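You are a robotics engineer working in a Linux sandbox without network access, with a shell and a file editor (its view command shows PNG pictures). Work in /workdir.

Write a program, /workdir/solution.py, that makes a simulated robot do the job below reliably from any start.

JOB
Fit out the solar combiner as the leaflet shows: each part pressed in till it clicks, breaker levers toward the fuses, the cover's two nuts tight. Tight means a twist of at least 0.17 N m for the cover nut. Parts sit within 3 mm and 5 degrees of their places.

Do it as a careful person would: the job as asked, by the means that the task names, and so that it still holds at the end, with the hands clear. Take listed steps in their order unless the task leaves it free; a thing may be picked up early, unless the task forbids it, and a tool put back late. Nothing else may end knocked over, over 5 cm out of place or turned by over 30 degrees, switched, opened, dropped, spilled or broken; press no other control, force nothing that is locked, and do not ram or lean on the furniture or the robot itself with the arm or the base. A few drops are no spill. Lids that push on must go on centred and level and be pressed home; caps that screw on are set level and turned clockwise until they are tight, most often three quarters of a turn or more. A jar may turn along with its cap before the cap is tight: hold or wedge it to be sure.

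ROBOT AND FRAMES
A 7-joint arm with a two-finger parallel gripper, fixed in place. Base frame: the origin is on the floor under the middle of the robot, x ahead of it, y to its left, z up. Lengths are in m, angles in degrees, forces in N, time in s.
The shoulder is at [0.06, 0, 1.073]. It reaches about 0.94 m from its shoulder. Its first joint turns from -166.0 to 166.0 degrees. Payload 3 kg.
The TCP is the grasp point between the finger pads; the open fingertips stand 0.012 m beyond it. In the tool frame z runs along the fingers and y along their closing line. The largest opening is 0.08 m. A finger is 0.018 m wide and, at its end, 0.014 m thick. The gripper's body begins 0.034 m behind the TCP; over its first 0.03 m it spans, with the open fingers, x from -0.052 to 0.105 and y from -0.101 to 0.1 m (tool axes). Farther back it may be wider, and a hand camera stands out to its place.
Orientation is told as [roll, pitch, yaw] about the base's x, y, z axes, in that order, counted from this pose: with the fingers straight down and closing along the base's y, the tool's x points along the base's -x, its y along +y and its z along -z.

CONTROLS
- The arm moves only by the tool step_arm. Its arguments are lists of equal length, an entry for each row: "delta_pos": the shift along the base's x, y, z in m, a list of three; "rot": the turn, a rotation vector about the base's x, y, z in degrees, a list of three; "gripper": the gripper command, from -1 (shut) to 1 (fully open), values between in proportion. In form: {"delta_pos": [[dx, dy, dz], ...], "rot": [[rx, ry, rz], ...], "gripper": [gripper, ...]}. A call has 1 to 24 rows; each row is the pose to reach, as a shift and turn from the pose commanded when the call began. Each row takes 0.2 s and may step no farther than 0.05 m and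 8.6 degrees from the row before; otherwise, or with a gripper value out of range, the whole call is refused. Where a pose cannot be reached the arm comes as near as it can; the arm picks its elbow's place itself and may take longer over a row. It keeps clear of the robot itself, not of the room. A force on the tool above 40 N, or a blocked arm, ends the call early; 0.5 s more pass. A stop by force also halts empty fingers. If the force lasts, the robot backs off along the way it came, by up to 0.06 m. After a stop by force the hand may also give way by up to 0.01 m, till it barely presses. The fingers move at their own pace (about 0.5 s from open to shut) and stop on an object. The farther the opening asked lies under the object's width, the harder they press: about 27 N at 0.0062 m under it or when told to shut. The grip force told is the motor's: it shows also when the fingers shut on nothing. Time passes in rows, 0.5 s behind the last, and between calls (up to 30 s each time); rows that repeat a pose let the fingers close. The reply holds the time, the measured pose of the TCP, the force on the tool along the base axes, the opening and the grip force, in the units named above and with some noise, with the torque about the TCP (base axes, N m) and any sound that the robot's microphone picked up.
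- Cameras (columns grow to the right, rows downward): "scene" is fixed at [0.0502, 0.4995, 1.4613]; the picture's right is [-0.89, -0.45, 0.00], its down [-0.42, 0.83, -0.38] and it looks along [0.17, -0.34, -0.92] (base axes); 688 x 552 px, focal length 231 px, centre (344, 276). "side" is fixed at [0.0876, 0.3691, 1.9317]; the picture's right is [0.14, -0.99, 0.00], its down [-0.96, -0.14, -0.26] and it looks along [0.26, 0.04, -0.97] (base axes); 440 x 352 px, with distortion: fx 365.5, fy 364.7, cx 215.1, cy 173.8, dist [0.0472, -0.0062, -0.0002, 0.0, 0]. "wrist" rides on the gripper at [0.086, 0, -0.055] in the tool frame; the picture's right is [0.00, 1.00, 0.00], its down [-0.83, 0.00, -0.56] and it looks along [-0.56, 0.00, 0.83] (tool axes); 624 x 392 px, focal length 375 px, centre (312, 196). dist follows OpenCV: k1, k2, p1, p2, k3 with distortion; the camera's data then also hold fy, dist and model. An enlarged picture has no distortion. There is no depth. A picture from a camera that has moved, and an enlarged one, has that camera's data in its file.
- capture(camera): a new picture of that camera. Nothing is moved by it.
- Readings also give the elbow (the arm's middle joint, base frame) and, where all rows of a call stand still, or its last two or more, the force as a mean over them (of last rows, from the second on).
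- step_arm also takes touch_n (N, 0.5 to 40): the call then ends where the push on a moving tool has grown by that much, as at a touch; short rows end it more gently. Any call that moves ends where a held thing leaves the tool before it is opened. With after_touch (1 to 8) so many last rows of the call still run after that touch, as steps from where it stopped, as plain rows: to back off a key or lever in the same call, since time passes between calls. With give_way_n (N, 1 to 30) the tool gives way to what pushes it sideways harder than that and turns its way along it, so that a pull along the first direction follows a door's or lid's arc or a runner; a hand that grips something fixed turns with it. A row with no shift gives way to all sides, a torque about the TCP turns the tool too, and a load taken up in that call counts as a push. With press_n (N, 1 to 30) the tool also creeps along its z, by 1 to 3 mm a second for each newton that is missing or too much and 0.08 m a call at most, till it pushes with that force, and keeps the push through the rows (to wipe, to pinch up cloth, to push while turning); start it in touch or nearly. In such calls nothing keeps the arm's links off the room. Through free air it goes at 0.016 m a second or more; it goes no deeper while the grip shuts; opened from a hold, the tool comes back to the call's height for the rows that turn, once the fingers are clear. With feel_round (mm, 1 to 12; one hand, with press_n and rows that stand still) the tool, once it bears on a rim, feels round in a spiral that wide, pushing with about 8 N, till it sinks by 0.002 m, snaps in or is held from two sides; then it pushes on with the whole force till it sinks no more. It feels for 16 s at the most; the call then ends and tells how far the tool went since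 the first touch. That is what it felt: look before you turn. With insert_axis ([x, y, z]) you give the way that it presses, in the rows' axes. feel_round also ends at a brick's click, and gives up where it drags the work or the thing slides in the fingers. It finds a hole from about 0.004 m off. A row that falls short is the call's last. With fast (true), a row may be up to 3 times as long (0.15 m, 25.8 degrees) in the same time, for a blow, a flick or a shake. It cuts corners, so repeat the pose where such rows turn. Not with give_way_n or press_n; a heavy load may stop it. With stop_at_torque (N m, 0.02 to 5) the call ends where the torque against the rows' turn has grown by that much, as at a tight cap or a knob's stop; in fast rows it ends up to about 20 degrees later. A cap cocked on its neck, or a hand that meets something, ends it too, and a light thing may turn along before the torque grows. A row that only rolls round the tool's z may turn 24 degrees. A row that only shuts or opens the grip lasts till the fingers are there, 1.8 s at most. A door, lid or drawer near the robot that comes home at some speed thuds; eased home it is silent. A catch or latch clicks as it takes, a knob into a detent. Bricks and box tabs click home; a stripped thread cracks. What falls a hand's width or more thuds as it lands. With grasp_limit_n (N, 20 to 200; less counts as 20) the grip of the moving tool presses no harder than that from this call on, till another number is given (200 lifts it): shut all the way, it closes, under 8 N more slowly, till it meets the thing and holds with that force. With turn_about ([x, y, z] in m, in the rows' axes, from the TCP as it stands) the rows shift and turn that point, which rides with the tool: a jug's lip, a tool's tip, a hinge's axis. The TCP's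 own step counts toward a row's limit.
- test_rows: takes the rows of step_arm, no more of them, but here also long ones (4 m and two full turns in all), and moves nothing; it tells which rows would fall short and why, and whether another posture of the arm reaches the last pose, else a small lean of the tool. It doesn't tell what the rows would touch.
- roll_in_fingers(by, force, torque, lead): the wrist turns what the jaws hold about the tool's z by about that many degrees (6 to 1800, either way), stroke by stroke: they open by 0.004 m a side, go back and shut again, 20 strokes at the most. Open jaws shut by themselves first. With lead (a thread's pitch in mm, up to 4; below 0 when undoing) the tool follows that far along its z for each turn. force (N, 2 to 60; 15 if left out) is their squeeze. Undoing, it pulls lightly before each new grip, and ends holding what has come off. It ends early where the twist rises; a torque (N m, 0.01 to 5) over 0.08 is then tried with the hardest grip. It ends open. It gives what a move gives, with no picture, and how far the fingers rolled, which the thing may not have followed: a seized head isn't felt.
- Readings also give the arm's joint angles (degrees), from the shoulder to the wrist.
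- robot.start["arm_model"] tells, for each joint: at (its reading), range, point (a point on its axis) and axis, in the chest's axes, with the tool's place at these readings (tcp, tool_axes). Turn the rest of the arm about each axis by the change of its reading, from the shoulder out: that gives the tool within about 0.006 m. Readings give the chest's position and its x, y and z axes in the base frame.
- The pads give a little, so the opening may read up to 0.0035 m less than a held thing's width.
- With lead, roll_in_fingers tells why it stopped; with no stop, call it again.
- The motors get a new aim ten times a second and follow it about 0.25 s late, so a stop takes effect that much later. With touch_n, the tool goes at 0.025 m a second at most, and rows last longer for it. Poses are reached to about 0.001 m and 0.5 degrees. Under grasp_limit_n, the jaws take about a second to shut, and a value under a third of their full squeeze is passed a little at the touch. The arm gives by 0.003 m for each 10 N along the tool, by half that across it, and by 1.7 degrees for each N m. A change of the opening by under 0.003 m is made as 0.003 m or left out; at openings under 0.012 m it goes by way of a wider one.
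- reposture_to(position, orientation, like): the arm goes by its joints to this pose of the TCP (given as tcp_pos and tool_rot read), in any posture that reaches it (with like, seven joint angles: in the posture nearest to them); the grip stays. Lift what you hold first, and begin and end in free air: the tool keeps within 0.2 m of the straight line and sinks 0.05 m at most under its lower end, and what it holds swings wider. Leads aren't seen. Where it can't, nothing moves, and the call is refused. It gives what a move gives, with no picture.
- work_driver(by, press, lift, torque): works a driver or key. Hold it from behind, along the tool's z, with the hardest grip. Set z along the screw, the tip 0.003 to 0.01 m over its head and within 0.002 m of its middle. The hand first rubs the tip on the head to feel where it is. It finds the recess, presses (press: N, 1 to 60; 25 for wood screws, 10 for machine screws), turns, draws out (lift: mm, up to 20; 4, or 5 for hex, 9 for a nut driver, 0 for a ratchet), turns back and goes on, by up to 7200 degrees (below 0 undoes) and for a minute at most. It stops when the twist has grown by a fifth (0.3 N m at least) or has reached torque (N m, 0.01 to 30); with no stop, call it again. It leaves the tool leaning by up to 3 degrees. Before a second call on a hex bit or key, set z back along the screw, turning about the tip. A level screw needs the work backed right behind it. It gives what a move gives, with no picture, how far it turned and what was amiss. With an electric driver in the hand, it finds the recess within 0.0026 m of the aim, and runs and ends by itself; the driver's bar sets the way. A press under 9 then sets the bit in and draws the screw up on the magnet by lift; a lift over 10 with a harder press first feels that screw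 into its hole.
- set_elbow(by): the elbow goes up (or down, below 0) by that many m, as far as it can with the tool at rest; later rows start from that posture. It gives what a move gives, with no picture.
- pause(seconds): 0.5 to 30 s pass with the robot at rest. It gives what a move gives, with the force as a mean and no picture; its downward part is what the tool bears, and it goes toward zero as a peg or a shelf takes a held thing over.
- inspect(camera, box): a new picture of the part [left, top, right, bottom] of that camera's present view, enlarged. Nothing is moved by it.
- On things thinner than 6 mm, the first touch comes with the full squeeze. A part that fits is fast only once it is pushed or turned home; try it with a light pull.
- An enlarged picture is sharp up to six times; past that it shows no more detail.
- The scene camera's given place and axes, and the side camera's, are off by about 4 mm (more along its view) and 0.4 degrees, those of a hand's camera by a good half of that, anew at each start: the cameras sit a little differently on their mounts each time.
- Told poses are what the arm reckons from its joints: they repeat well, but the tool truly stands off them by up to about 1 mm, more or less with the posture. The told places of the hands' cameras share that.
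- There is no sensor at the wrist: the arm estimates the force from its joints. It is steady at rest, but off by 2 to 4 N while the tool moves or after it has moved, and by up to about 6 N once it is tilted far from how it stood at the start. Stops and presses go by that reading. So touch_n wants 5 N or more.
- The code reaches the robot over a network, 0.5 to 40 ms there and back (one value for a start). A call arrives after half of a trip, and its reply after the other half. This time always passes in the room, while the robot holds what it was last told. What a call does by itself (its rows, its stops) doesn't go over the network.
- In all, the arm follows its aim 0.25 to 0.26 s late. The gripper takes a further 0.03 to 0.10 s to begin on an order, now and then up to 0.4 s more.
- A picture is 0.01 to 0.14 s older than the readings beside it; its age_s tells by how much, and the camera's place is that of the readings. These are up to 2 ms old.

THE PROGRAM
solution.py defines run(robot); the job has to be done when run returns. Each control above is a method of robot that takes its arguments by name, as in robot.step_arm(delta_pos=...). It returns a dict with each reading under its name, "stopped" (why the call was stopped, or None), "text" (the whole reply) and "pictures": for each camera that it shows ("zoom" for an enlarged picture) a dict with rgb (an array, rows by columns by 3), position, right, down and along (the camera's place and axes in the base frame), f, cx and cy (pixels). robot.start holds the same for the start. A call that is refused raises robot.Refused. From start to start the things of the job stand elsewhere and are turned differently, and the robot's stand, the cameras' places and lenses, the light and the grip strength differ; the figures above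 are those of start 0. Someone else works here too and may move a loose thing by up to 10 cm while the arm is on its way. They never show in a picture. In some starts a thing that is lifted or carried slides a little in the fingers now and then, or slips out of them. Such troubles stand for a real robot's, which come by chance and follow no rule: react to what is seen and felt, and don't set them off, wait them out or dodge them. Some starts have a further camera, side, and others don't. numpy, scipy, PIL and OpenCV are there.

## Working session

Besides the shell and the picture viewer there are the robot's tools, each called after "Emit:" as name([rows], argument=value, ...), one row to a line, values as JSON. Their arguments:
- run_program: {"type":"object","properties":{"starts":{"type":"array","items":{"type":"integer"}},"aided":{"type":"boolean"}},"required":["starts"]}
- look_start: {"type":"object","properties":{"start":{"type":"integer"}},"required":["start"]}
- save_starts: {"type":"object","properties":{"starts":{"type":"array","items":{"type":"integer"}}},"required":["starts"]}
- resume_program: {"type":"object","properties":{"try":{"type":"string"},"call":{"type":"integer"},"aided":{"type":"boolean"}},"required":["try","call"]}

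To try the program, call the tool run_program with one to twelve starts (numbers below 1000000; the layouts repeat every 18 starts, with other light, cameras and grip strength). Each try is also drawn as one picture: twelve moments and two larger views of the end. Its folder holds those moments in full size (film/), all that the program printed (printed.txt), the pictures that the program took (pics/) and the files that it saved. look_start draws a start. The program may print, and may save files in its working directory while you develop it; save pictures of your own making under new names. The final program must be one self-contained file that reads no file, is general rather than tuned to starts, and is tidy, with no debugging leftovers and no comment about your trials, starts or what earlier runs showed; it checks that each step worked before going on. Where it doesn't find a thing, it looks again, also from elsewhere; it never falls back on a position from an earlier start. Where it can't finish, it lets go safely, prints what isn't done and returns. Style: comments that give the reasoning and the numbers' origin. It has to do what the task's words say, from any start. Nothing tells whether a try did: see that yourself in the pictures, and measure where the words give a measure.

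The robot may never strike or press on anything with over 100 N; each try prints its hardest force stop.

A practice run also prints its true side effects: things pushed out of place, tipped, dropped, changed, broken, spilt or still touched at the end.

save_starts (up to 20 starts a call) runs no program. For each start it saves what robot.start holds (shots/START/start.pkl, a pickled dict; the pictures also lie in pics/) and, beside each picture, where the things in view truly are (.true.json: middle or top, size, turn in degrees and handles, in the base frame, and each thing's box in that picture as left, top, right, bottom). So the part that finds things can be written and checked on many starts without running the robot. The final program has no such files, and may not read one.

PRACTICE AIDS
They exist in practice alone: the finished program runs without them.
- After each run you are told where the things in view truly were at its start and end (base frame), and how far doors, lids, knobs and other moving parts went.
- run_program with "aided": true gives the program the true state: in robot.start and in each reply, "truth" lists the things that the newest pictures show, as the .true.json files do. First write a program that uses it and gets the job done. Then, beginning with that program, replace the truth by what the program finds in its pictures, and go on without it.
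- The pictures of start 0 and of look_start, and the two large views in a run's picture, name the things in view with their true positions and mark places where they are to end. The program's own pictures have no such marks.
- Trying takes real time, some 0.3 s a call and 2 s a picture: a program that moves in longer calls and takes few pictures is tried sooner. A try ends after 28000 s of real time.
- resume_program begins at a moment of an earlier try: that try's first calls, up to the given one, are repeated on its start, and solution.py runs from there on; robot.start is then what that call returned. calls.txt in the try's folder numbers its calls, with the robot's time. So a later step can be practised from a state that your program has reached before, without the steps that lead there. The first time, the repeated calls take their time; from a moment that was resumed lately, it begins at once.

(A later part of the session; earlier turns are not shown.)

```bash
cd /workdir && cat src/d_models.py src/e_vision.py
```

```text
# ---------------------------------------------------------------- the kit
# All sizes were measured in calibrated close-up pictures.
# The box's frame: origin on the bench under its middle, x toward the breakers, y to the rear.

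FLOOR = 16.3  # the floor of the pockets, which is also the level of the colour marks
POCKET_Y, CLIP_Y = 40.0, -52.0
PLUG_POCKETS = (('red plug', -67.0), ('green plug', -45.5), ('red plug', -24.0))
BREAKER_POCKETS = (24.0, 45.5, 67.0)
FUSE_CLIPS = (('blue fuse', -48.0), ('yellow fuse', -16.0), ('yellow fuse', 16.0), ('blue fuse', 48.0))
POSTS = (-103.0, 103.0)
POST_TOP, STUD_TOP, RIM_TOP = 95.5, 106.0, 33.0


def both(half):
    return -half, half


def _box():
    marks = [(x, CLIP_Y, 12.2, 24.2, kind.split()[0]) for kind, x in FUSE_CLIPS]
    marks += [(x, 8, 16.2, 10.2, kind.split()[0]) for kind, x in PLUG_POCKETS]
    pockets = [x for _, x in PLUG_POCKETS] + list(BREAKER_POCKETS)
    marks += [(x, POCKET_Y + dy, 6.2, 8.2, 'copper') for x in pockets for dy in both(13)]
    prints = [patch((x - w / 2, x + w / 2), (y - d / 2, y + d / 2), FLOOR, colour) for x, y, w, d, colour in marks]
    solids = [block(both(124), span, (0, RIM_TOP)) for span in ((-101, -93), (93, 101))]
    solids += [block(span, both(101), (0, RIM_TOP)) for span in ((-124, -116), (116, 124))]
    solids += [block(both(136), both(12), (0, 5)), block(both(60), (-113, -100), (0, 24))]  # fixing tabs, cable glands
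    solids += [round_bar(16, (0, POST_TOP), centre=(x, 0)) for x in POSTS]
    solids += [round_bar(6, (POST_TOP, STUD_TOP), centre=(x, 0)) for x in POSTS]
    for centre, half in ((-45.5, 23), (45.5, 39.5)):  # the pockets' walls
        y, z = (POCKET_Y - half - 1.5, POCKET_Y + half + 1.5), (0, FLOOR + 11)
        solids += [block((x - 1.5, x + 1.5), y, z) for x in centre + 21.5 * np.arange(-1.5, 2)]
        solids += [block((centre - 33, centre + 33), (e - 1, e + 1), z) for e in (POCKET_Y - half, POCKET_Y + half)]
    for side in both(1):  # the clips' leaves and end stops
        y = sorted(CLIP_Y + side * np.array([15, 26]))
        solids += [block((x + dx - 1.5, x + dx + 1.5), y, (FLOOR, FLOOR + 19), 'copper')
                   for _, x in FUSE_CLIPS for dx in both(8.5)]
        solids += [block(both(56), sorted(CLIP_Y + side * np.array([26.5, 29])), (FLOOR, FLOOR + 17), 'copper')]
    solids += [block(both(82), (-3, 83), (0, FLOOR - 0.5)), block(both(64), (-82, -22), (0, FLOOR - 0.5))]
    solids += [block(both(116), both(93), (0, 6))]
    return Shape(solids, prints, solid_edges=False)


BOX = _box()


class Kind:
    """A sort of loose thing. All its measures are given in mm.

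    sign: the colour that gives it away, about how wide that patch is and where its middle lies.
    rests: the ways it can lie, likeliest first, each with the turn about the vertical after which it looks the same.
    holds: the line along which the fingers close, the width there and where the pads' middle goes; best first.
    top: where the shut fingers can push it down, and the line along which they then lie side by side.
    bulk: the room that it takes up, where that is more than what shows in pictures.
    glint: a sign for use inside the box, where its own would not stand out.
    """

    def __init__(self, name, shape, sign, rests, holds=(), top=None, bulk=None, glint=None):
        self.name, self.shape, self.bulk = name, shape, bulk or shape
        self.sign, self.sign_at = (sign[0], sign[1] * MM), np.array(sign[2]) * MM
        colour, width, point = glint or sign
        self.glint, self.glint_at = (colour, width * MM), np.array(point) * MM
        self.rests, self.round = rests, rests[0][1] == 0
        self.holds = [(np.array(line), width * MM, np.array(point) * MM) for line, width, point in holds]
        self.top = top and (np.array(top[0]) * MM, top[1])

    def tumbles(self):
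        """Ways it may come to lie after a fall, like `rests`: first the usual ones, then slanting ones, then all others."""
        downs = [v for v in itertools.product((-1, -0.4, 0, 0.4, 1), repeat=3) if np.abs(v).max() == 1]
        downs = np.array(downs) / np.linalg.norm(downs, axis=1)[:, None]
        off = np.max([downs @ rest[2, :3] for rest, _ in self.rests], axis=0)
        tilts = [(pose(axes=Rotation.align_vectors([UP], [v])[0].as_matrix()), 360) for v in downs]
        return [self.rests] + [[t for t, near in zip(tilts, off) if low < near <= high] for low, high in ((0.8, 0.99), (0.3, 0.8))]

    def resting(self, rest, position, yaw):
        """The pose in which it lies with its middle above `position`."""
        at = turn('z', yaw) @ rest
        middle = apply(at, self.shape.middle)
        return pose(np.asarray(position) - (middle[0], middle[1], apply(at, self.bulk.corners)[:, 2].min())) @ at

    def levelled(self, at, floor):
        """The pose next to `at` in which one of its axes is vertical and it stands on the floor."""
        axis = at[:3, np.abs(at[2, :3]).argmax()]
        rest = twist(np.r_[0, 0, 0, np.cross(axis * np.sign(axis[2]), UP)]) @ pose(axes=at[:3, :3])
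        return self.resting(rest, (*apply(at, self.shape.middle)[:2], floor), 0)

    def squared(self, at):
        """The same without a change in height, and only if it is nearly level; small tilts are errors of the fit."""
        level = self.levelled(at, 0)
        level = raised(level, (apply(at, self.shape.middle) - apply(level, self.shape.middle))[2])
        return level if apart(level, at)[1] < 6 else at

    def unspun(self, at, before):
        """A round thing's turn about its own axis does not show, so it is kept as it was."""
        return at @ turn('z', -heading((inverse(before) @ at)[:2, 0])) if self.round else at


X, Y, Z = np.eye(3)
UPRIGHT, UPSIDE_DOWN = np.eye(4), turn('y', 180)
ON_LEFT, ON_RIGHT, ON_BACK = turn('y', -90), turn('y', 90), turn('x', -90)


def _plug(colour):
    shape = Shape([block(both(9), both(22.5), (0, 54), colour, (1.4, 1.0))])
    rests = [(ON_LEFT, 180), (UPRIGHT, 180), (ON_BACK, 180)]
    holds = [(Y, 45, (0, 0, z)) for z in (43, 27, 11)] + [(Z, 54, (0, y, 27)) for y in (0, -12, 12)]
    holds += [(X, 18, (0, y, z)) for y, z in ((0, 43), (-12, 27), (12, 27), (0, 11))]
    holds += [(Y, 45, (0, 0, z)) for z in (50, 4)]  # by its very end, at the end of the arm's reach
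    return Kind(colour + ' plug', shape, (colour, 22, (0, 0, 27)), rests, holds, ((0, 0, 54), Y))


def _fuse(colour):
    solids = [round_bar(14, both(16), colour, axis='y')]
    solids += [round_bar(14.1, span, 'plain', axis='y') for span in ((-25.4, -16), (16, 25.4))]
    holds = [(X, 14, (0, y, 3)) for y in (0, -14, 14)] + [(Y, 51, (0, 0, 3))]
    return Kind(colour + ' fuse', Shape(solids), (colour, 7, (0, 0, 0)), [(UPRIGHT, 180)], holds, ((0, 0, 7), Y))


def _breaker():  # the lever is on its -y side, the hole for the comb on its +y side
    solids = [block(both(9), both(39), (0, 44.5), 'pale', (1.8, 0)), block(both(9), both(22.5), (44.5, 67), 'pale'),
              block(both(5.8), (-16.3, -7.2), (67, 74), 'blue', (0, 0.6))]
    rests = [(UPRIGHT, 360), (ON_LEFT, 360), (ON_RIGHT, 360)]
    holds = [(Y, 45, (0, 0, 58)), (X, 18, (0, 0, 57)), (Z, 67, (0, 9, 33))] + [(Z, 44.5, (0, y, 22)) for y in both(33)]
    shape = Shape(solids, [disc(6.5, 0, 31, 44.5)])
    return Kind('breaker', shape, ('blue', 7, (0, -12, 71)), rests, holds, ((0, 9, 67), Y))


def _comb():
    solids = [block(both(28.8), both(6), (10, 23.3), 'dark'), block(both(9.75), both(5.9), (23.3, 43), 'dark')]
    solids += [round_bar(4, (0.5, 10), centre=(x, 0)) for x in (-21.5, 0, 21.5)]
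    stripes = [patch(both(27.5), y, (11.5, 15.9), 'copper', (0, np.sign(y), 0)) for y in both(6)]
    holds = [(X, 19.5, (0, 0, 41)), (X, 19.5, (0, 0, 35)), (X, 58, (0, 0, 17)), (Z, 43, (0, 0, 21.5)), (Y, 12, (0, 0, 33))]
    shape = Shape(solids, stripes, 2.0)
    return Kind('comb bar', shape, ('dark', 12, (0, 0, 25)), [(ON_BACK, 360)], holds, ((0, 0, 43), X),
                glint=('copper', 5, (0, 0, 14)))


def _nut():
    shape = Shape([round_bar(14.7, (0, 9.3), 'dark'), round_bar(21.8, (9.3, 23.8), 'dark')])
    holds = [(turn('z', angle)[:3, 0], 22, (0, 0, 17)) for angle in range(0, 180, 30)]
    return Kind('cover nut', shape, ('dark', 12, (0, 0, 15)), [(UPRIGHT, 0), (UPSIDE_DOWN, 0), (ON_BACK, 360)], holds)


def _guard():
    solids = [block(both(68.8), both(33), (0, 33.4), 'orange'), block(both(24.5), both(5), (33.4, 51.8), 'orange')]
    holds = [(X, 49, (0, 0, 44)), (X, 49, (0, 0, 48)), (Y, 10, (0, 0, 44))] + [(Y, 66, (x, 0, 25)) for x in both(50)]
    shape = Shape(solids, spacing=4)
    return Kind('fuse guard', shape, ('orange', 60, (0, 0, 30)), [(UPRIGHT, 180)], holds, ((0, 0, 52), X))


def _cover():  # only its handle shows well
    handle = block(both(49.8), both(15), (74, 94.5))
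    shape = Shape([handle], [patch(both(45), both(14.5), 94.5, 'yellow')], 3)
    bulk = Shape([handle, block(both(124), both(101), (0, 75))], solid_edges=False)
    return Kind('clear cover', shape, ('yellow', 36, (0, 0, 94.5)), [(UPRIGHT, 180)], [(Y, 30, (0, 0, 86))], bulk=bulk)


def _board():  # two tall ribs at one end; those between the fuses are low
    ribs = [block((x - 4, x + 4), both(29), (BOARD_TOP, 19)) for x in (76, 90)]
    shape = Shape([block(both(110), both(32), (0, BOARD_TOP), 'wood')], spacing=4)
    bulk = Shape([block(both(110), both(32), (0, 11))] + ribs, solid_edges=False)
    return Kind('fuse board', shape, ('wood', 90, (50, 0, BOARD_TOP)), [(UPRIGHT, 360)], bulk=bulk)


BOARD_TOP = 8.0
KINDS = {kind.name: kind for kind in (_guard(), _cover(), _board(), _plug('red'), _plug('green'),
                                      _fuse('blue'), _fuse('yellow'), _breaker(), _nut(), _comb())}

# The leaflet leans back from its lower edge; in its frame y runs up the sheet and z stands out of it.
LEAFLET = Shape([block(both(210), (0, 328), (-6, 0))], solid_edges=False)
LEAFLET_LEAN = turn('x', 54)


class Step:
    """One part and its place in the box (mm).

    entry: how far above its seat it first meets the box. spins: the turns at which it fits.
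    inside: the height above its seat under which it is known to have gone in. push: the force (N) to put it in with.
    short: how far above its seat the fingers must let go, to push it home from above afterwards.
    lean: how far the hand may lean meanwhile.
    """

    def __init__(self, name, place, entry, inside, push=26, spins=(0, 180), short=0.0, lean=25):
        self.kind, self.push, self.lean = KINDS[name], push, lean
        self.entry, self.inside, self.short = entry * MM, inside * MM, short * MM
        self.seats = [pose(np.array(place) * MM) @ turn('z', spin) for spin in spins]


STEPS = ([Step(name, (x, POCKET_Y, FLOOR), 12, 5) for name, x in PLUG_POCKETS]
         + [Step('breaker', (x, POCKET_Y, FLOOR - 0.3), 12, 5, spins=(0,)) for x in BREAKER_POCKETS]
         + [Step('comb bar', (BREAKER_POCKETS[1], POCKET_Y + 31, FLOOR + 34.2), 10, 7.5, push=8, short=5.5, lean=46)]
         + [Step(name, (x, CLIP_Y, FLOOR + 10.3), 16, 4) for name, x in FUSE_CLIPS]
         + [Step('fuse guard', (0, CLIP_Y, 5.7), 30, 4), Step('clear cover', (0, 0, 26.4), 9, 3, push=15)]
         + [Step('cover nut', (x, 0, 101), 10, 12, push=7, spins=range(0, 360, 30), lean=2) for x in POSTS])


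# ---------------------------------------------------------------- pictures

def ramp(value, low, high):
    return np.clip((value - low) / (high - low), 0, 1)


def grey_of(rgb):
    """The colour cast: the median tint of the pixels that are nearly grey, as most of the room is."""
    pixels = np.asarray(rgb, np.float32)[::3, ::3].reshape(-1, 3) + 1
    tint = pixels / pixels.mean(1, keepdims=True)
    plain = (np.ptp(tint, axis=1) < 0.3) & (pixels.mean(1) > 25) & (pixels.max(1) < 245)
    return np.median(tint[plain], axis=0) if plain.sum() > 50 else np.ones(3, np.float32)


# The kit's colours in the plane (log red/green, log green/blue): hue, its spread and the least strength.
HUES = {'red': (0, 12, 0.20), 'orange': (40, 12, 0.42), 'copper': (40, 15, 0.12), 'wood': (51, 10, 0.14),
        'yellow': (79, 9, 0.26), 'green': (139, 20, 0.12), 'blue': (-115, 20, 0.12)}


class Picture:
    """A picture with its camera. `mount` corrects the told camera pose, in the camera's own axes.

    blockers: (shape, pose) of what stands in the way of the view.
    """

    def __init__(self, data, mount=np.eye(4), grey=None, blockers=()):
        axes = Rotation.from_matrix(np.c_[data['right'], data['down'], data['along']]).as_matrix()
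        self.told = pose(data['position'], axes)
        self.focus = np.array([data['f'], data.get('fy', data['f'])])
        self.centre = np.array([data['cx'], data['cy']]) - 0.5
        self.bend = data.get('dist', (0, 0))[:2]
        self.rgb = cv2.GaussianBlur(np.asarray(data['rgb'], np.float32), (0, 0), 0.8)
        self.grey = grey_of(self.rgb) if grey is None else grey
        self.size = np.array(self.rgb.shape[1::-1])
        self.blockers, self.line_maps = list(blockers), {}
        self.remount(mount)

    def remount(self, mount):
        self.pose = self.told @ mount
        self.eye = self.pose[:3, 3]

    def project(self, points):
        local = (np.asarray(points) - self.eye) @ self.pose[:3, :3]
        flat = local[..., :2] / np.maximum(local[..., 2:], 1e-3)
        r2 = np.minimum((flat ** 2).sum(-1, keepdims=True), 2.0)
        return flat * (1 + self.bend[0] * r2 + self.bend[1] * r2 ** 2) * self.focus + self.centre

    def point_at(self, pixel, z):
        """Where the hand camera's line of sight through a pixel has height z."""
        ray = self.pose[:3, :3] @ np.r_[(pixel - self.centre) / self.focus, 1]
        return self.eye + ray * (z - self.eye[2]) / min(ray[2], -0.05)

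    def scale(self, points):
        """Pixels per metre at these points."""
        return self.focus[0] / np.maximum((np.asarray(points) - self.eye) @ self.pose[:3, 2], 1e-3)

    def shows(self, pixels, border=2):
        return ((pixels >= border) & (pixels <= self.size - 1 - border)).all(-1)

    def sample(self, pixels, image):
        grid = np.clip(pixels, -9, 9999).astype(np.float32).reshape(-1, pixels.shape[-2], 2)
        values = cv2.remap(image, grid, None, cv2.INTER_LINEAR, borderMode=cv2.BORDER_REPLICATE)
        return values.reshape(pixels.shape[:-1] + values.shape[2:])

    def unblocked(self, points, blockers=()):
        seen = self.shows(self.project(points), 4)
        for shape, where in self.blockers + list(blockers):
            back = inverse(where)
            seen[seen] = ~shape.hides(apply(back, points[seen]), apply(back, self.eye), grown=1.5 * MM)
        return seen

    def share_seen(self, shape, at, blockers=()):
        """The share of a shape's edges that nothing hides."""
        return self.unblocked(apply(at, shape.point[shape.edges(at, self.eye)]), blockers).mean()

    def colours(self):
        """How much each pixel looks like each of the kit's colours, 0 to 1."""
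        logs = np.log(self.rgb / self.grey + 12).astype(np.float32)  # the offset calms the grain in dark places
        warm, sunny = logs[..., 0] - logs[..., 1], logs[..., 1] - logs[..., 2]
        hue, strength = np.degrees(np.arctan2(sunny, warm)), np.hypot(warm, sunny)
        maps = {name: ramp(np.abs(wrap(hue - middle)), spread + 9, spread) * ramp(strength, least, least + 0.12)
                for name, (middle, spread, least) in HUES.items()}
        maps['wood'] *= ramp(strength, 0.62, 0.52)
        maps['plain'] = ramp(strength, 0.24, 0.12)
        # Dark and pale are told against the surroundings, since the light falls off along the bench.
        light = logs.mean(2)
        around = cv2.medianBlur(cv2.resize(light * 40, None, fx=0.25, fy=0.25).astype(np.uint8), 31)
        light -= cv2.resize(around, tuple(self.size)).astype(np.float32) / 40
        maps['dark'] = maps['plain'] * ramp(light, -0.12, -0.40)
        maps['pale'] = maps['plain'] * ramp(light, -0.60, 0.15)
        return maps

    def lines(self, colour):
        """The direction of edges as a vector at twice their angle, about 1 long on the sharpest edge nearby."""
        if colour not in self.line_maps:
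            layers = np.dstack([np.sqrt(self.rgb + 8), cv2.GaussianBlur(self.colours[colour], (0, 0), 0.8) * 2.5])
            dx, dy = (cv2.Sobel(layers, -1, *order) / 8 for order in ((1, 0), (0, 1)))
            xx, yy, xy = (dx * dx).sum(2), (dy * dy).sum(2), (dx * dy).sum(2)
            sharpest = cv2.dilate(xx + yy, np.ones((5, 5), np.uint8)) + 0.25 ** 2
            self.line_maps[colour] = 1.4 * cv2.GaussianBlur(np.dstack([xx - yy, 2 * xy]) / sharpest[..., None], (0, 0), 1)
        return self.line_maps[colour]

    def outside(self, shapes, colour=None):
        """A map that is 0 on and just around these shapes, or their pieces of one colour, and 1 elsewhere."""
        free = np.ones(self.rgb.shape[:2], np.float32)
        for shape, at in shapes:
            for corners in [corners for corners, own in shape.pieces if colour in (None, own)]:
                outline = cv2.convexHull(self.project(apply(at, corners)).clip(-5000, 5000).round().astype(np.int32))
                cv2.fillConvexPoly(free, outline, 0)
                cv2.polylines(free, [outline], True, 0, 5)
        return free

    def colour_match(self, shape, at, offsets=np.zeros((1, 2)), blockers=()):
        """How well a shape's colours are borne out (0 to 1), for each of some shifts in pixels."""
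        matches = []
        for colour, points, weight in shape.faces(at, self.eye):
            seen = self.unblocked(points, blockers)
            if seen.any():
                values = self.sample(self.project(points[seen]) + offsets[:, None], self.colours[colour])
                matches.append(values @ weight[seen] / weight[seen].sum())
        return np.mean(matches, axis=0) if matches else np.zeros(len(offsets))

    def line_match(self, shape, at, offsets, colour):
        """How well a shape's edges are borne out (0 to 1), for each of some shifts in pixels."""
        index = shape.edges(at, self.eye)[::2]
        points = apply(at, shape.point[index])
        pixels = self.project(points)
        dx, dy = (self.project(points + shape.tangent[index] @ at[:3, :3].T * MM) - pixels).T
        wanted = np.c_[dy * dy - dx * dx, -2 * dx * dy] * (self.shows(pixels) / (dx * dx + dy * dy + 1e-9))[:, None]
        found = self.sample(pixels + offsets[:, None], self.lines(colour)).reshape(len(offsets), -1)
        return (found @ wanted.ravel().astype(np.float32)).clip(0) / len(index)

    def outline_match(self, shape, at, offsets, colour):
        """How well a colour stops at the outline of a shape's part of that colour (0 to 1), for each shift."""
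        outline = cv2.convexHull(self.project(apply(at, shape.parts[colour])).astype(np.float32))[:, 0]
        sides = np.roll(outline, -1, 0) - outline
        lengths = np.linalg.norm(sides, axis=1) + 1e-6
        ends = np.cumsum(lengths)
        along = (np.arange(32) + 0.5) / 32 * ends[-1]
        k = np.searchsorted(ends, along)
        pixels = outline[k] + sides[k] * (1 + (along - ends[k]) / lengths[k])[:, None]
        outward = 2 * sides[k, ::-1] * (1, -1) / lengths[k, None]
        inner, outer = (self.sample(pixels + side * outward + offsets[:, None], self.colours[colour]) for side in both(1))
        return (inner - outer).mean(1).clip(0)

    def likeliest(self, shape, poses, span, colour):
        """Tries these poses, each slid by up to `span` m along the bench. Returns the few that match best."""
        scale = self.scale(apply(poses[0], shape.middle))
        steps = np.linspace(-span, span, 2 * int(span / max(2 * MM, 1.5 / scale)) + 3) * scale
        offsets = np.array(list(itertools.product(steps, steps)))
        scores = [self.line_match(shape, at, offsets, colour) for at in poses]
        if colour != 'dark':  # shadows run on from dark things
            scores = [(score + self.outline_match(shape, at, offsets, colour)) / 2 for score, at in zip(scores, poses)]
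        finds = []
        for score, at in sorted(zip(scores, poses), key=lambda pair: -pair[0].max())[:6]:
            likely = np.argsort(-score)[:30]
            score = score[likely] * (0.3 + 0.7 * self.colour_match(shape, at, offsets[likely]))
            finds += [(value, at, offsets[k]) for value, k in zip(score, likely)]
        finds.sort(key=lambda find: -find[0])
        chosen = []
        for value, at, offset in finds:
            if value < max(0.15, 0.8 * finds[0][0]) or len(chosen) == 3:
                break
            middle = apply(at, shape.middle)
            at = pose(self.point_at(self.project(middle) + offset, middle[2]) - middle) @ at
            if all(np.abs(apply(at - other, shape.corners)).max() > 3.5 * MM for other in chosen):
                chosen.append(at)
        return chosen

    def spread_out(self, colour, width, free):
        """A colour's map, blurred to suit patches `width` m wide; the same with a peak on each patch; and the blur."""
        sigma = 0.4 * width * self.scale(self.point_at(self.centre, TABLE_Z))
        level = cv2.GaussianBlur(self.colours[colour] * free * self.outside(self.blockers), (0, 0), sigma)
        return level, level + cv2.GaussianBlur(level, (0, 0), 1.5 * sigma), sigma

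    def patches(self, colour, width, known):
        """The middles (pixels) of patches of a colour, about `width` m wide or more, that no known shape explains."""
        level, height, sigma = self.spread_out(colour, width, self.outside(known))
        window = np.ones((2 * int(2 * sigma) + 1,) * 2, np.uint8)
        rows, columns = np.nonzero((height >= cv2.dilate(height, window)) & (level > 0.3))
        return np.c_[columns, rows][np.argsort(-level[rows, columns])].astype(float)


BOX_MATCH = 0.75  # the box's marks match by 0.9 and more, other things by 0.6 at most


def spot_box(picture):
    """Looks for the box's row of colour marks. Returns how well it matches (0 to 1) and the box's pose."""
    step = 2.5 * MM
    xs, ys = np.arange(-0.5, 1.0, step), np.arange(-1.0, 1.0, step)
    pixels = picture.project(np.dstack(np.broadcast_arrays(xs[None], ys[:, None], TABLE_Z + FLOOR * MM)))
    maps = {colour: cv2.GaussianBlur(picture.sample(pixels, picture.colours[colour]) * picture.shows(pixels), (0, 0), 1.2)
            for colour in ('red', 'green', 'blue', 'yellow', 'plain')}  # blurred, so that the best match is a peak
    marks = [(kind.split()[0], x, CLIP_Y + dy, 1.0) for kind, x in FUSE_CLIPS for dy in both(5)]
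    marks += [(kind.split()[0], x, 8, 1.0) for kind, x in PLUG_POCKETS]
    marks += [('plain', x, CLIP_Y, 0.5) for x in (-80, -32, 0, 32, 80)] + [('plain', x, -12, 0.5) for x in (-40, 0, 40)]
    rows, columns = np.nonzero(maps['yellow'] > 0.3)
    best = (0.0, np.eye(4))
    for yaw in range(0, 360, 3) if len(rows) else ():
        for anchor in both(16):  # either yellow mark
            score = 0
            for colour, x, y, weight in marks:
                dx, dy, _ = np.round(apply(turn('z', yaw), [x - anchor, y - CLIP_Y, 0]) * MM / step).astype(int)
                score = score + weight * maps[colour][np.clip(rows + dy, 0, len(ys) - 1),
                                                      np.clip(columns + dx, 0, len(xs) - 1)]
            k = np.argmax(score)
            match = float(score[k]) / sum(mark[3] for mark in marks)
            if match > best[0]:
                best = (match, shift(xs[columns[k]], ys[rows[k]], TABLE_Z) @ turn('z', yaw)
                        @ shift(-anchor * MM, -CLIP_Y * MM))
    return best


def spot_leaflet(pictures, box):
    """Looks behind the box for a sheet that is lighter than the bench. Returns how well it matches, and its pose."""
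    along, up = np.linspace(-195, 195, 20), np.linspace(20, 150, 6)
    inside, outside = (np.array([(x, bottom, 0) for x in along] + [(x, y, 0) for x in both(side) for y in up]) * MM
                       for bottom, side in ((6, 203), (-14, 222)))
    places = np.array(list(itertools.product(range(-300, 301, 10), range(120, 330, 6), [0]))) * MM
    lights = [np.where(p.outside(p.blockers + [(BOX, box)]), np.log(p.rgb.mean(2) + 12), np.nan) for p in pictures]
    lights = [cv2.copyMakeBorder(light[1:-1, 1:-1], 1, 1, 1, 1, cv2.BORDER_CONSTANT, value=np.nan) for light in lights]
    best = (0.0, None)
    for yaw in range(-30, 31, 2):
        leaning = turn('z', yaw) @ LEAFLET_LEAN
        points = [apply(box, places[:, None] + apply(leaning, side)) for side in (inside, outside)]
        step = np.array([p.sample(p.project(points[0]), light) - p.sample(p.project(points[1]), light)
                         for p, light in zip(pictures, lights)])
        score = (np.nansum((step / 0.3).clip(-1, 1), axis=0) / np.isfinite(step).sum(0).clip(1)).mean(1)
        if score.max() > best[0]:
            best = (float(score.max()), box @ pose(places[score.argmax()]) @ leaning)
    return best
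```

```bash
cd /workdir && cat src/f_fit.py src/g_arm.py
```

```text
# ---------------------------------------------------------------- fitting shapes to pictures

class Edges:
    """The steps in colour that a picture shows across a shape's edges, within `reach` of where they are expected."""

    def __init__(self, picture, shape, at, reach, blockers=()):
        index = shape.edges(at, picture.eye)
        points = apply(at, shape.point[index])
        pixels, scale = picture.project(points), picture.scale(points)
        along = picture.project(points + shape.tangent[index] @ at[:3, :3].T * MM) - pixels
        length = np.linalg.norm(along, axis=1)
        keep = picture.unblocked(points, blockers) & (length > 0.25 * scale * MM)
        self.picture, self.own, self.pixels, self.scale = picture, shape.point[index[keep]], pixels[keep], scale[keep]
        along = along[keep] / length[keep, None]
        self.normal = np.c_[-along[:, 1], along[:, 0]]
        if not len(self):
            self.offsets = self.strength = np.zeros((0, 1))
            return
        half = int(np.ceil(reach * np.median(self.scale) * 2)) + 5
        steps = np.arange(-half, half + 1) * 0.5
        line = self.pixels[:, None] + steps[:, None] * self.normal[:, None]
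        profile = np.mean([picture.sample(line + k * along[:, None], picture.rgb) for k in (-1.5, 0, 1.5)], axis=0)
        profile = np.sqrt(profile + 8)  # evens out the contrast between light and shade
        slope = np.linalg.norm(profile[:, 4:] - profile[:, :-4], axis=2)
        left, mid, right = slope[:, :-2], slope[:, 1:-1], slope[:, 2:]
        peak = (mid >= left) & (mid > right)
        self.offsets = steps[3:-3] + 0.25 * np.clip((left - right) / np.minimum(left + right - 2 * mid, -1e-6), -2, 2)
        # Grain gives slopes up to about 0.25; the ripples that sharpening leaves beside a step are discounted.
        rival = cv2.dilate(mid, np.ones((1, 15), np.uint8))
        self.strength = peak * mid ** 2 / (mid ** 2 + 0.5 ** 2) * np.clip(2.5 * mid / (rival + 1e-6) - 0.5, 0, 1)

    def __len__(self):
        return len(self.own)

    def misses(self, at, spread):
        """For each sample: how far (m) the likeliest step lies from the edge, and how much it is trusted."""
        here = ((self.picture.project(apply(at, self.own)) - self.pixels) * self.normal).sum(1)
        miss = (self.offsets - here[:, None]) / self.scale[:, None]
        spread = np.maximum(spread, 0.6 / self.scale)[:, None]
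        trust = self.strength * np.exp(-0.5 * (miss / spread) ** 2)
        rows, best = np.arange(len(self)), trust.argmax(1)
        return miss[rows, best], trust[rows, best]

    def gradient(self, at):
        """The samples, and the direction in space that moves each across its edge in the picture."""
        points, axes = apply(at, self.own), self.picture.pose[:3, :3]
        local = (points - self.picture.eye) @ axes
        return points, np.c_[self.normal, -(self.normal * local[:, :2]).sum(1) / local[:, 2]] @ axes.T


ON_BENCH = (20, 20, 0.7, 1.0, 1.0, 20)  # freedom (mm and degrees) of a thing that rests on the bench
TUMBLED = (20, 20, 20, 15, 15, 15)  # that of one which may lie on anything
EDGE_NOISE = 0.4 * MM
INDEPENDENT = 40  # the errors of neighbouring samples go together, so a fit's samples count as this many at most


def fit(shape, at, pictures, freedom=ON_BENCH, reach=3.0, axes=np.eye(3), blockers=()):
    """Moves a shape onto its edges in the pictures, from up to `reach` mm off.

    freedom: how far it may plausibly be shifted along (mm) and turned about (degrees) each of `axes`.
    Returns the pose and the share of its visible edges that the pictures bear out.
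    """
    frame = pose(apply(at, shape.middle), axes)
    start, moved = inverse(frame) @ at, np.zeros(6)
    stiffness = np.diag(1 / np.r_[np.array(freedom[:3]) * MM, np.radians(freedom[3:])] ** 2)
    spread = reach * MM * 0.7
    while True:
        found = [e for e in (Edges(p, shape, at, 2 * spread, blockers) for p in pictures) if len(e)]
        count = sum(map(len, found))
        if count < 12:
            return at, 0.0
        for _ in range(4):
            normal, right = stiffness.copy(), -stiffness @ moved
            for edges in found:
                miss, trust = edges.misses(at, spread)
                points, across = edges.gradient(at)
                rows = np.c_[across @ axes, np.cross(points - apply(at, shape.middle), across) @ axes]
                weighted = rows.T * trust * min(1, INDEPENDENT / count) / max(EDGE_NOISE, spread / 2) ** 2
                normal, right = normal + weighted @ rows, right + weighted @ miss
            moved = moved + np.linalg.solve(normal, right)
            at = frame @ twist(moved) @ start
        if spread < 0.5 * MM:
            return at, float(np.concatenate([e.misses(at, 0.5 * MM)[1] for e in found]).mean())
        spread *= 0.55


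def calibrate(box, pictures):
    """Finds the box's pose and the hand camera's mounting error from views of the box from several places.

    Each view may be a little off by itself too, as the arm's reckoning is.
    Returns the box's pose and the mount's correction.
    """
    views = []
    for picture in pictures:
        match, at = spot_box(picture)
        if match > BOX_MATCH and apart(at, box)[0] < 0.03:
            at, quality = fit(BOX, at, [picture], (10, 10, 4, 0.4, 0.4, 5))
            edges = Edges(picture, BOX, at, MM)
            miss, trust = edges.misses(at, 0.4 * MM)
            if quality > 0.6:
                views.append((edges, edges.pixels + (miss * edges.scale)[:, None] * edges.normal,
                              np.sqrt(trust) / EDGE_NOISE / edges.scale))
    if len(views) < 2:
        raise Trouble('the box does not show clearly in the hand camera')
    # Box: free on the bench. Mount and views: as far off as the robot's description allows.
    sigma = np.r_[0.05, 0.05, 0.5 * MM, 1e-4, 1e-4, 0.2, [2.5 * MM] * 3, [0.004] * 3,
                  ([0.3 * MM] * 3 + [0.0007] * 3) * len(views)]

    def residuals(v):
        out = [v / sigma]
        for k, (edges, target, weight) in enumerate(views):
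            edges.picture.remount(twist(v[6:12]) @ twist(v[12 + 6 * k:]))
            pixels = edges.picture.project(apply(box @ twist(v[:6]), edges.own))
            out.append(((pixels - target) * edges.normal).sum(1) * weight)
        return np.concatenate(out)

    v = np.zeros(len(sigma))
    for _ in range(4):
        now = residuals(v)
        jacobian = np.array([(residuals(v + d) - now) / 1e-6 for d in 1e-6 * np.eye(len(v))]).T
        v -= np.linalg.lstsq(jacobian, now, rcond=None)[0]
    for picture in pictures:
        picture.remount(twist(v[6:12]))
    return box @ twist(v[:6]), twist(v[6:12])


# ---------------------------------------------------------------- the arm

OPEN = 0.080
CAMERA = pose((0.086, 0, -0.055), np.array([[0, 1, 0], [-0.8267, 0, -0.5627], [-0.5627, 0, 0.8267]]).T)
WRIST_SIZE = np.array([624.0, 392.0])
WRIST_FOCUS = 375.0


PAD_MIDDLE, FINGERTIP = 3 * MM, 12 * MM  # beyond the TCP


@functools.lru_cache(None)
def _fingers(opening_mm):
    solids = []
    for side in both(1):
        def span(a, b):
            return sorted((side * (opening_mm / 2 + a), side * (opening_mm / 2 + b)))
        solids += [block(both(9), span(0, 14.5), (-6, 12)),  # pad, slanting shank and root
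                   joined(block(both(9.5), span(7, 15), (-6, -5)), block(both(10.5), span(16, 26), (-24, -23))),
                   block(both(10.5), span(10, 26), (-35, -23))]
    return Shape(solids, solid_edges=False)


def fingers(opening):
    return _fingers(round(opening / MM))


# The rest of the hand in the tool frame: palm, housing, a block on one side, the camera and its bracket, the wrist.
BODY = Shape([block(both(19), both(101), (-64, -34)), block(both(32), both(104), (-104, -60)),
              block((-52, -19), both(16), (-81, -45)), block((72, 105), both(14), (-85, -48)),
              block((19, 72), both(14), (-85, -55)), block(both(35), (-80, 103), (-140, -104)),
              round_bar(96, (-270, -104))], solid_edges=False)


class Arm:
    """Moves, grips and pictures, in terms of poses."""

    def __init__(self, robot):
        self.robot, self.chain = robot, Chain(robot.start)
        self.opening, self.mount, self.grey = OPEN, np.eye(4), None
        self.clicked, self.holding = False, False
        self.note(robot.start)

    def note(self, reply):
        axes = Rotation.from_euler('xyz', reply['tool_rot'], degrees=True).as_matrix()
        self.pose = self.commanded = pose(reply['tcp_pos'], axes) @ FINGERS_DOWN
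        self.width, self.joints = reply['width'], np.array(reply['joint angles'])
        self.clicked |= bool(re.search('heard:.*(snap|click)', reply['text']))
        if self.holding and (self.width < 3 * MM or 'left the tool' in (reply['stopped'] or '')):
            self.holding = False
            raise Trouble('the part slipped out of the fingers')
        return reply

    def follow(self, poses, **options):
        """Runs rows through these poses. Returns whether a stop that the options ask for ended them.

        Rows count from the pose last commanded. Taking the measured pose for it also takes out
        the arm's standing error; only where the hand presses on something do the two differ by more.
        """
        while poses:
            rows = poses[:20]  # these turn by less than half a turn
            try:
                reply = self.note(self.robot.step_arm(
                    delta_pos=[(p[:3, 3] - self.commanded[:3, 3]).tolist() for p in rows],
                    rot=[turn_between(self.commanded, p).tolist() for p in rows],
                    gripper=[2 * self.opening / OPEN - 1] * len(rows), **options))
            except self.robot.Refused as refusal:
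                raise Trouble(f'a move was refused: {refusal}') from None
            if reply['stopped'] and not options:
                raise Trouble(reply['stopped'])
            if reply['stopped'] or 'press_n' in options:
                return bool(reply['stopped'])
            short = re.search(r'out of reach\D*(\d+)', reply['text'])
            done = int(short[1]) if short else len(rows)
            distance, angle = apart(self.pose, rows[done - 1])
            if not short and 2 * MM < distance < 0.02:
                self.commanded = pose(rows[-1][:3, 3], self.pose[:3, :3])
            poses = poses[done:]
            if short and poses and distance < 0.015 and angle < 4:  # it only grazes the end of its reach on the way
                self.raise_elbow()
                poses = self.line(self.pose, poses[0]) + poses[1:]
            elif not options and (distance > 8 * MM or angle > 2):
                raise Trouble(f'the hand stopped {distance / MM:.0f} mm and {angle:.0f} degrees short')
        return False

    @staticmethod
    def line(start, goal, step=0.04, turn_step=7.0):
        distance, angle = apart(start, goal)
        count = max(1, int(np.ceil(max(distance / step, angle / turn_step))))
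        v = np.radians(turn_between(start, goal))
        return [pose(start[:3, 3] + (goal[:3, 3] - start[:3, 3]) * k / count,
                     Rotation.from_rotvec(v * k / count).as_matrix() @ start[:3, :3]) for k in range(1, count + 1)]

    def move(self, goal, step=0.04, turn_step=7.0, **options):
        """A straight move, `step` m in each 0.2 s."""
        return self.follow(self.line(self.pose, goal, step, turn_step), **options)

    def settle(self, goal):
        """Moves to a pose and takes out what is left of the error; the joints alone reach it to about 1 mm."""
        for _ in range(4):
            self.move(goal, 0.01)
            distance, angle = apart(self.pose, goal)
            if distance < 0.35 * MM and angle < 0.3:
                break

    def rise(self, by):
        """Moves straight up, or as near to that as the arm's reach allows."""
        goal = raised(self.pose, by)
        inward = (self.chain.shoulder - goal[:3, 3]) * (1, 1, 0)
        goals = [pose(share * inward) @ goal for share in np.linspace(0, 0.1, 11)]
        self.move(next((p for p in goals if self.chain.solve(p, spare=2.0) is not None), goal), 0.015)

    def raise_elbow(self):
        """Left to itself the elbow drifts sideways, which shortens the reach and lowers the forearm."""
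        _, points, _ = self.chain.forward(self.joints)
        elbow, wrist = points[[3, 5], :2] - self.chain.shoulder[:2]
        if abs(np.linalg.det([elbow, wrist])) > 0.09 * np.linalg.norm(wrist):
            self.note(self.robot.set_elbow(by=0.15))

    def set_opening(self, width):
        if apart(self.pose, self.commanded)[0] > 2 * MM:  # ease off first, or the freed hand would spring forward
            self.follow([self.pose] * 2)
        self.opening, self.holding = float(np.clip(width, 0, OPEN)), False
        self.follow([self.pose])

    def picture(self, points=None, margin=0.01):
        """A hand-camera picture; with points, enlarged to just take them in."""
        zoom = None
        if points is not None:
            local = apply(inverse(self.pose @ CAMERA @ self.mount), points)
            pixels = local[:, :2] / np.maximum(local[:, 2:], 0.02) * WRIST_FOCUS + WRIST_SIZE / 2
            edge = margin * WRIST_FOCUS / max(local[:, 2].mean(), 0.02)
            low, high = np.clip(pixels.min(0) - edge, 0, WRIST_SIZE), np.clip(pixels.max(0) + edge, 0, WRIST_SIZE)
            share = max(((high - low) / WRIST_SIZE).max(), 1 / 5)
            if share < 0.85:
                low = np.clip((low + high - share * WRIST_SIZE) / 2, 0, (1 - share) * WRIST_SIZE)
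                zoom = np.r_[low, np.minimum(low + share * WRIST_SIZE, WRIST_SIZE)].tolist()
        reply = self.robot.inspect(camera='wrist', box=zoom) if zoom else self.robot.capture(camera='wrist')
        return Picture(next(iter(reply['pictures'].values())), self.mount, self.grey, [(fingers(self.width), self.pose)])

    @staticmethod
    def viewpoint(target, yaw, distance, lean):
        """The tool pose from which the camera has `target` in the middle of its picture."""
        camera = tool_pose((0, 0, 0), yaw, lean) @ CAMERA
        return tool_pose(np.asarray(target) - camera[:3, 3] - distance * camera[:3, 2], yaw, lean)
```

```bash
cd /workdir && cat src/h_bench.py
```

```text
# ---------------------------------------------------------------- what is where

# The bench in the box's frame (mm), a little generously; a wall stands past its right end and its rear.
BENCH_X, BENCH_Y = both(610), (-280, 450)
WALLS = Shape([block((620, 700), both(900), (0, 900)), block(both(900), (450, 530), (0, 900))], solid_edges=False)
LIKELY, SURE = 0.35, 0.62  # true things mostly score 0.5 to 0.8, shadows and wrong kinds less
CONFIRMED = 0.45  # the score that a part needs in a close picture before it is taken
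WHOLE = 0.85  # the share of its edges from which on a thing counts as fully in view


class Thing:
    """A loose thing. `score` tells how well the pictures bore it out."""

    def __init__(self, kind, at, score):
        self.kind, self.at, self.score = kind, at, score
        self.top_known = 'plug' not in kind.name  # a plug's outline is the same either way up
        self.placed = False  # whether the robot put it there
        self.propped = False  # whether it was found to lie on something other than the bench or the board
        self.view = None  # the last close picture of it

    @property
    def sure(self):
        return self.score > (CONFIRMED if self.placed else SURE)

    @property
    def middle(self):
        return apply(self.at, self.kind.shape.middle)


class Bench:
    """The box, the leaflet, the loose things and the parts already fitted."""

    def __init__(self, box):
        self.box, self.leaflet = box, None
        self.things, self.fitted = [], []
        self.wanted = list(KINDS.values())

    def fixtures(self):
        return [(BOX, self.box)] + ([(LEAFLET, self.leaflet)] if self.leaflet is not None else [])

    def obstacles(self, besides=None):
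        others = [(t.kind.bulk, t.at) for t in self.things + self.fitted if t is not besides]
        return self.fixtures() + [(WALLS, self.box)] + others

    def blockers(self, besides=None):
        """What may hide something. The board is too low for that, and the fuses lie on it."""
        return self.fixtures() + [(t.kind.shape, t.at) for t in self.things + self.fitted
                                  if t is not besides and t.kind.name != 'fuse board']

    def near(self, at, shapes, within=0.2):
        return [(shape, where) for shape, where in shapes
                if np.linalg.norm(apply(where, shape.middle) - at[:3, 3]) < shape.radius + within]

    def floor_at(self, point, kind):
        """The height of what a thing would lie on there, or None off the bench and in the box."""
        x, y, _ = apply(inverse(self.box), point) / MM
        if not (BENCH_X[0] < x < BENCH_X[1] and BENCH_Y[0] < y < BENCH_Y[1]) or (abs(x) < 126 and abs(y) < 103):
            return None
        for thing in self.things:
            local = apply(inverse(thing.at), point)
            if thing.kind.name == 'fuse board' and kind.shape.radius < 0.05 and (np.abs(local[:2]) < thing.kind.shape.high[:2]).all():
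                return TABLE_Z + BOARD_TOP * MM
        return TABLE_Z

    def measure(self, kind, at, pictures, besides=None, reach=3.0, freedom=ON_BENCH, least=0.55):
        """Fits a thing in the pictures that show most of it. Returns its pose and score, or None if none shows `least`."""
        blockers = self.near(at, self.blockers(besides))
        shares = [p.share_seen(kind.shape, at, blockers) for p in pictures]
        if max(shares) < (WHOLE if kind.name == 'fuse board' else least):  # its ribs look like its ends
            return None
        pictures = [p for p, share in zip(pictures, shares) if share >= min(least, 0.55)]
        found, quality = fit(kind.shape, at, pictures, freedom, reach, blockers=blockers)
        at = kind.unspun(found, at)
        colour = max(float(p.colour_match(kind.shape, at, blockers=blockers)[0]) for p in pictures)
        # Print and glare take up some of every colour. A part of an outline is easier to match than the whole.
        return at, quality * min(1.0, colour / 0.65) * min(1.0, max(shares) + 1 - WHOLE)

    def remeasure(self, thing, pictures, least=0.55):
        kind = thing.kind
        at = thing.at if thing.propped else kind.levelled(thing.at, self.floor_at(thing.middle, kind) or TABLE_Z)
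        return self.measure(kind, at, pictures, thing, least=least)

    def is_propped(self, thing, picture):
        """Checks from two sides that a thing lies as high and as level as was thought. If not, corrects its pose."""
        pictures, sight = [thing.view, picture], thing.view.eye - thing.middle
        usual = self.remeasure(thing, pictures)
        if usual is None or usual[1] > 0.7:
            return False
        finds = (self.measure(thing.kind, pose(sight / sight[2] * up * MM) @ thing.at, pictures, thing, 3.0, TUMBLED)
                 for up in (-8, 0, 8, 16))
        at, score = max(filter(None, finds), key=lambda found: found[1], default=usual)
        off = np.abs(apply(at - usual[0], thing.kind.shape.corners)[:, 2]).max()
        say('two views', round(usual[1], 2), round(score, 2), round(off / MM, 1))  # dev
        if score < max(CONFIRMED, usual[1] + 0.1) or off < 3 * MM:
            return False
        thing.at, thing.score, thing.propped = at, score, True
        return True

    def explain(self, sign, picture, pixel, pictures):
        """The thing that best explains a patch of colour, or None. Each kind's usual way of lying is tried first."""
        ways = [(k, kind, *rest) for kind in self.wanted if kind.sign == sign for k, rest in enumerate(kind.rests)]
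        best = None
        for _, kind, rest, period in sorted(ways, key=lambda way: way[0]):
            sign_z = apply(kind.resting(rest, (0, 0, 0), 0), kind.sign_at)[2]
            floor = self.floor_at(picture.point_at(pixel, TABLE_Z + sign_z), kind)
            if floor is None:
                continue
            spot = picture.point_at(pixel, floor + sign_z)
            step = min(12.0, np.degrees(5 * MM / kind.shape.radius))  # the ends are then 2.5 mm off at most
            poses = [kind.resting(rest, (0, 0, 0), yaw) for yaw in np.arange(0, period or 1, step)]
            poses = [pose(spot - apply(at, kind.sign_at)) @ at for at in poses]
            for at in picture.likeliest(kind.shape, poses, np.clip(sign[1], 12 * MM, 30 * MM), sign[0]):
                found = self.measure(kind, at, pictures, reach=2.0)
                if found and (best is None or found[1] > best.score):
                    best = Thing(kind, *found)
            if best and best.score > SURE:
                break
        return best

    def search(self, sign, picture, pictures):
        """Explains one picture's patches of a colour. Doubtful finds from other pictures are tried afresh."""
        known = [t for t in self.things if t.sure and (t.kind.sign == sign or t.kind.name != 'fuse board')]
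        known = self.fixtures() + [(t.kind.shape, t.at) for t in known + self.fitted]
        tried, pixels = [], picture.patches(*sign, known)
        while len(tried) < 20:
            pixels = [p for p in pixels if all(np.abs(p - other).max() > 4 for other in tried)]
            if not pixels:
                break
            tried.append(pixels[0])
            thing = self.explain(sign, picture, pixels[0], pictures)
            if thing and thing.score > LIKELY:
                self.add(thing)
                known.append((thing.kind.shape, thing.at))
                pixels = picture.patches(*sign, known)  # the rest of the patch may be a neighbour of the same colour

    def blobs(self, kind, pictures, place):
        """Points near a place at which all these views show a kind's colour, where nothing known has it."""
        across, up = np.arange(-0.15, 0.15, 0.004), TABLE_Z + np.arange(0.004, 0.16, 0.004)
        grid = np.stack(np.meshgrid(place[0] + across, place[1] + across, up), -1).reshape(len(across), -1, 3)
        inside = self.fixtures() + [(t.kind.shape, t.at) for t in self.fitted]
        loose = [(t.kind.shape, t.at) for t in self.things if t.sure and t.kind.name != 'fuse board']
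        votes = 0
        for p in pictures:
            _, height, _ = p.spread_out(*kind.glint, p.outside(inside, kind.glint[0]) * p.outside(loose))
            pixels = p.project(grid)
            votes = votes + np.sqrt(p.sample(pixels, height).clip(0) / 2) * p.shows(pixels) / len(pictures)
        grid, votes, found = grid.reshape(-1, 3), votes.ravel(), []
        while votes.max() > 0.3 and len(found) < 5:
            found.append(grid[votes.argmax()])
            votes = votes * (np.linalg.norm((grid - found[-1]) * (1, 1, 0.4), axis=1) > 0.012 + kind.glint[1])
        return found

    def hunt(self, kind, pictures, spots):
        """Searches views from several sides for a thing that lies in any way on anything, its colour at one of these spots."""
        step = min(12.0, np.degrees(6 * MM / kind.shape.radius))
        taken = [(t.kind.shape, t.at) for t in self.fitted + self.things if t.sure and t.kind.name != 'fuse board']
        best = None
        for tilts, spot in itertools.product(kind.tumbles(), spots):
            blockers = self.near(pose(spot), self.blockers())
            around = spot + np.array(list(itertools.product(both(6 * MM), both(6 * MM), [5 * MM])))
            picture = max(pictures, key=lambda p: p.unblocked(around, blockers).mean() + p.scale(spot) * 1e-5)
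            for tilt, period in tilts:
                poses = [pose(spot) @ turn('z', yaw) @ tilt @ pose(-kind.glint_at) for yaw in np.arange(0, period or 1, step)]
                for at in picture.likeliest(kind.shape, poses, 12 * MM, kind.sign[0])[:2]:
                    found = self.measure(kind, at, pictures, reach=4.5, freedom=TUMBLED)
                    if found and (best is None or found[1] > best.score) and all(
                            gap(kind.shape, found[0], *other) > -5 * MM for other in taken):
                        best = Thing(kind, *found)
            if best and best.score > SURE:
                break
        return best

    def update(self, pictures):
        """Checks the known things against whole pictures, then looks for what else they show."""
        doubtful = []
        for thing in list(self.things):
            found = self.remeasure(thing, pictures, WHOLE)
            if found:
                thing.at, thing.score = found
                if not thing.sure:  # it may have been moved, or be something else
                    self.things.remove(thing)
                    doubtful.append(thing)
        for sign, picture in itertools.product(dict.fromkeys(kind.sign for kind in self.wanted), pictures):
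            self.search(sign, picture, pictures)
        for thing in doubtful:
            if thing.score > LIKELY:
                self.add(thing)

    def add(self, thing):
        """Takes a new find in, unless its place is taken. Dark finds are often shadows, so they give way to all."""
        def overlaps(shape, at):
            return gap(thing.kind.bulk, thing.at, shape, at) < -5 * MM

        there = [t for t in self.things if overlaps(t.kind.bulk, t.at)]
        rivals = [t for t in there if t.kind.sign == thing.kind.sign]
        if thing.kind.sign[0] == 'dark' and there != rivals or any(overlaps(*f) for f in self.fixtures()):
            return
        if all(t.score < thing.score for t in rivals):
            self.things = [t for t in self.things if t not in rivals] + [thing]
```

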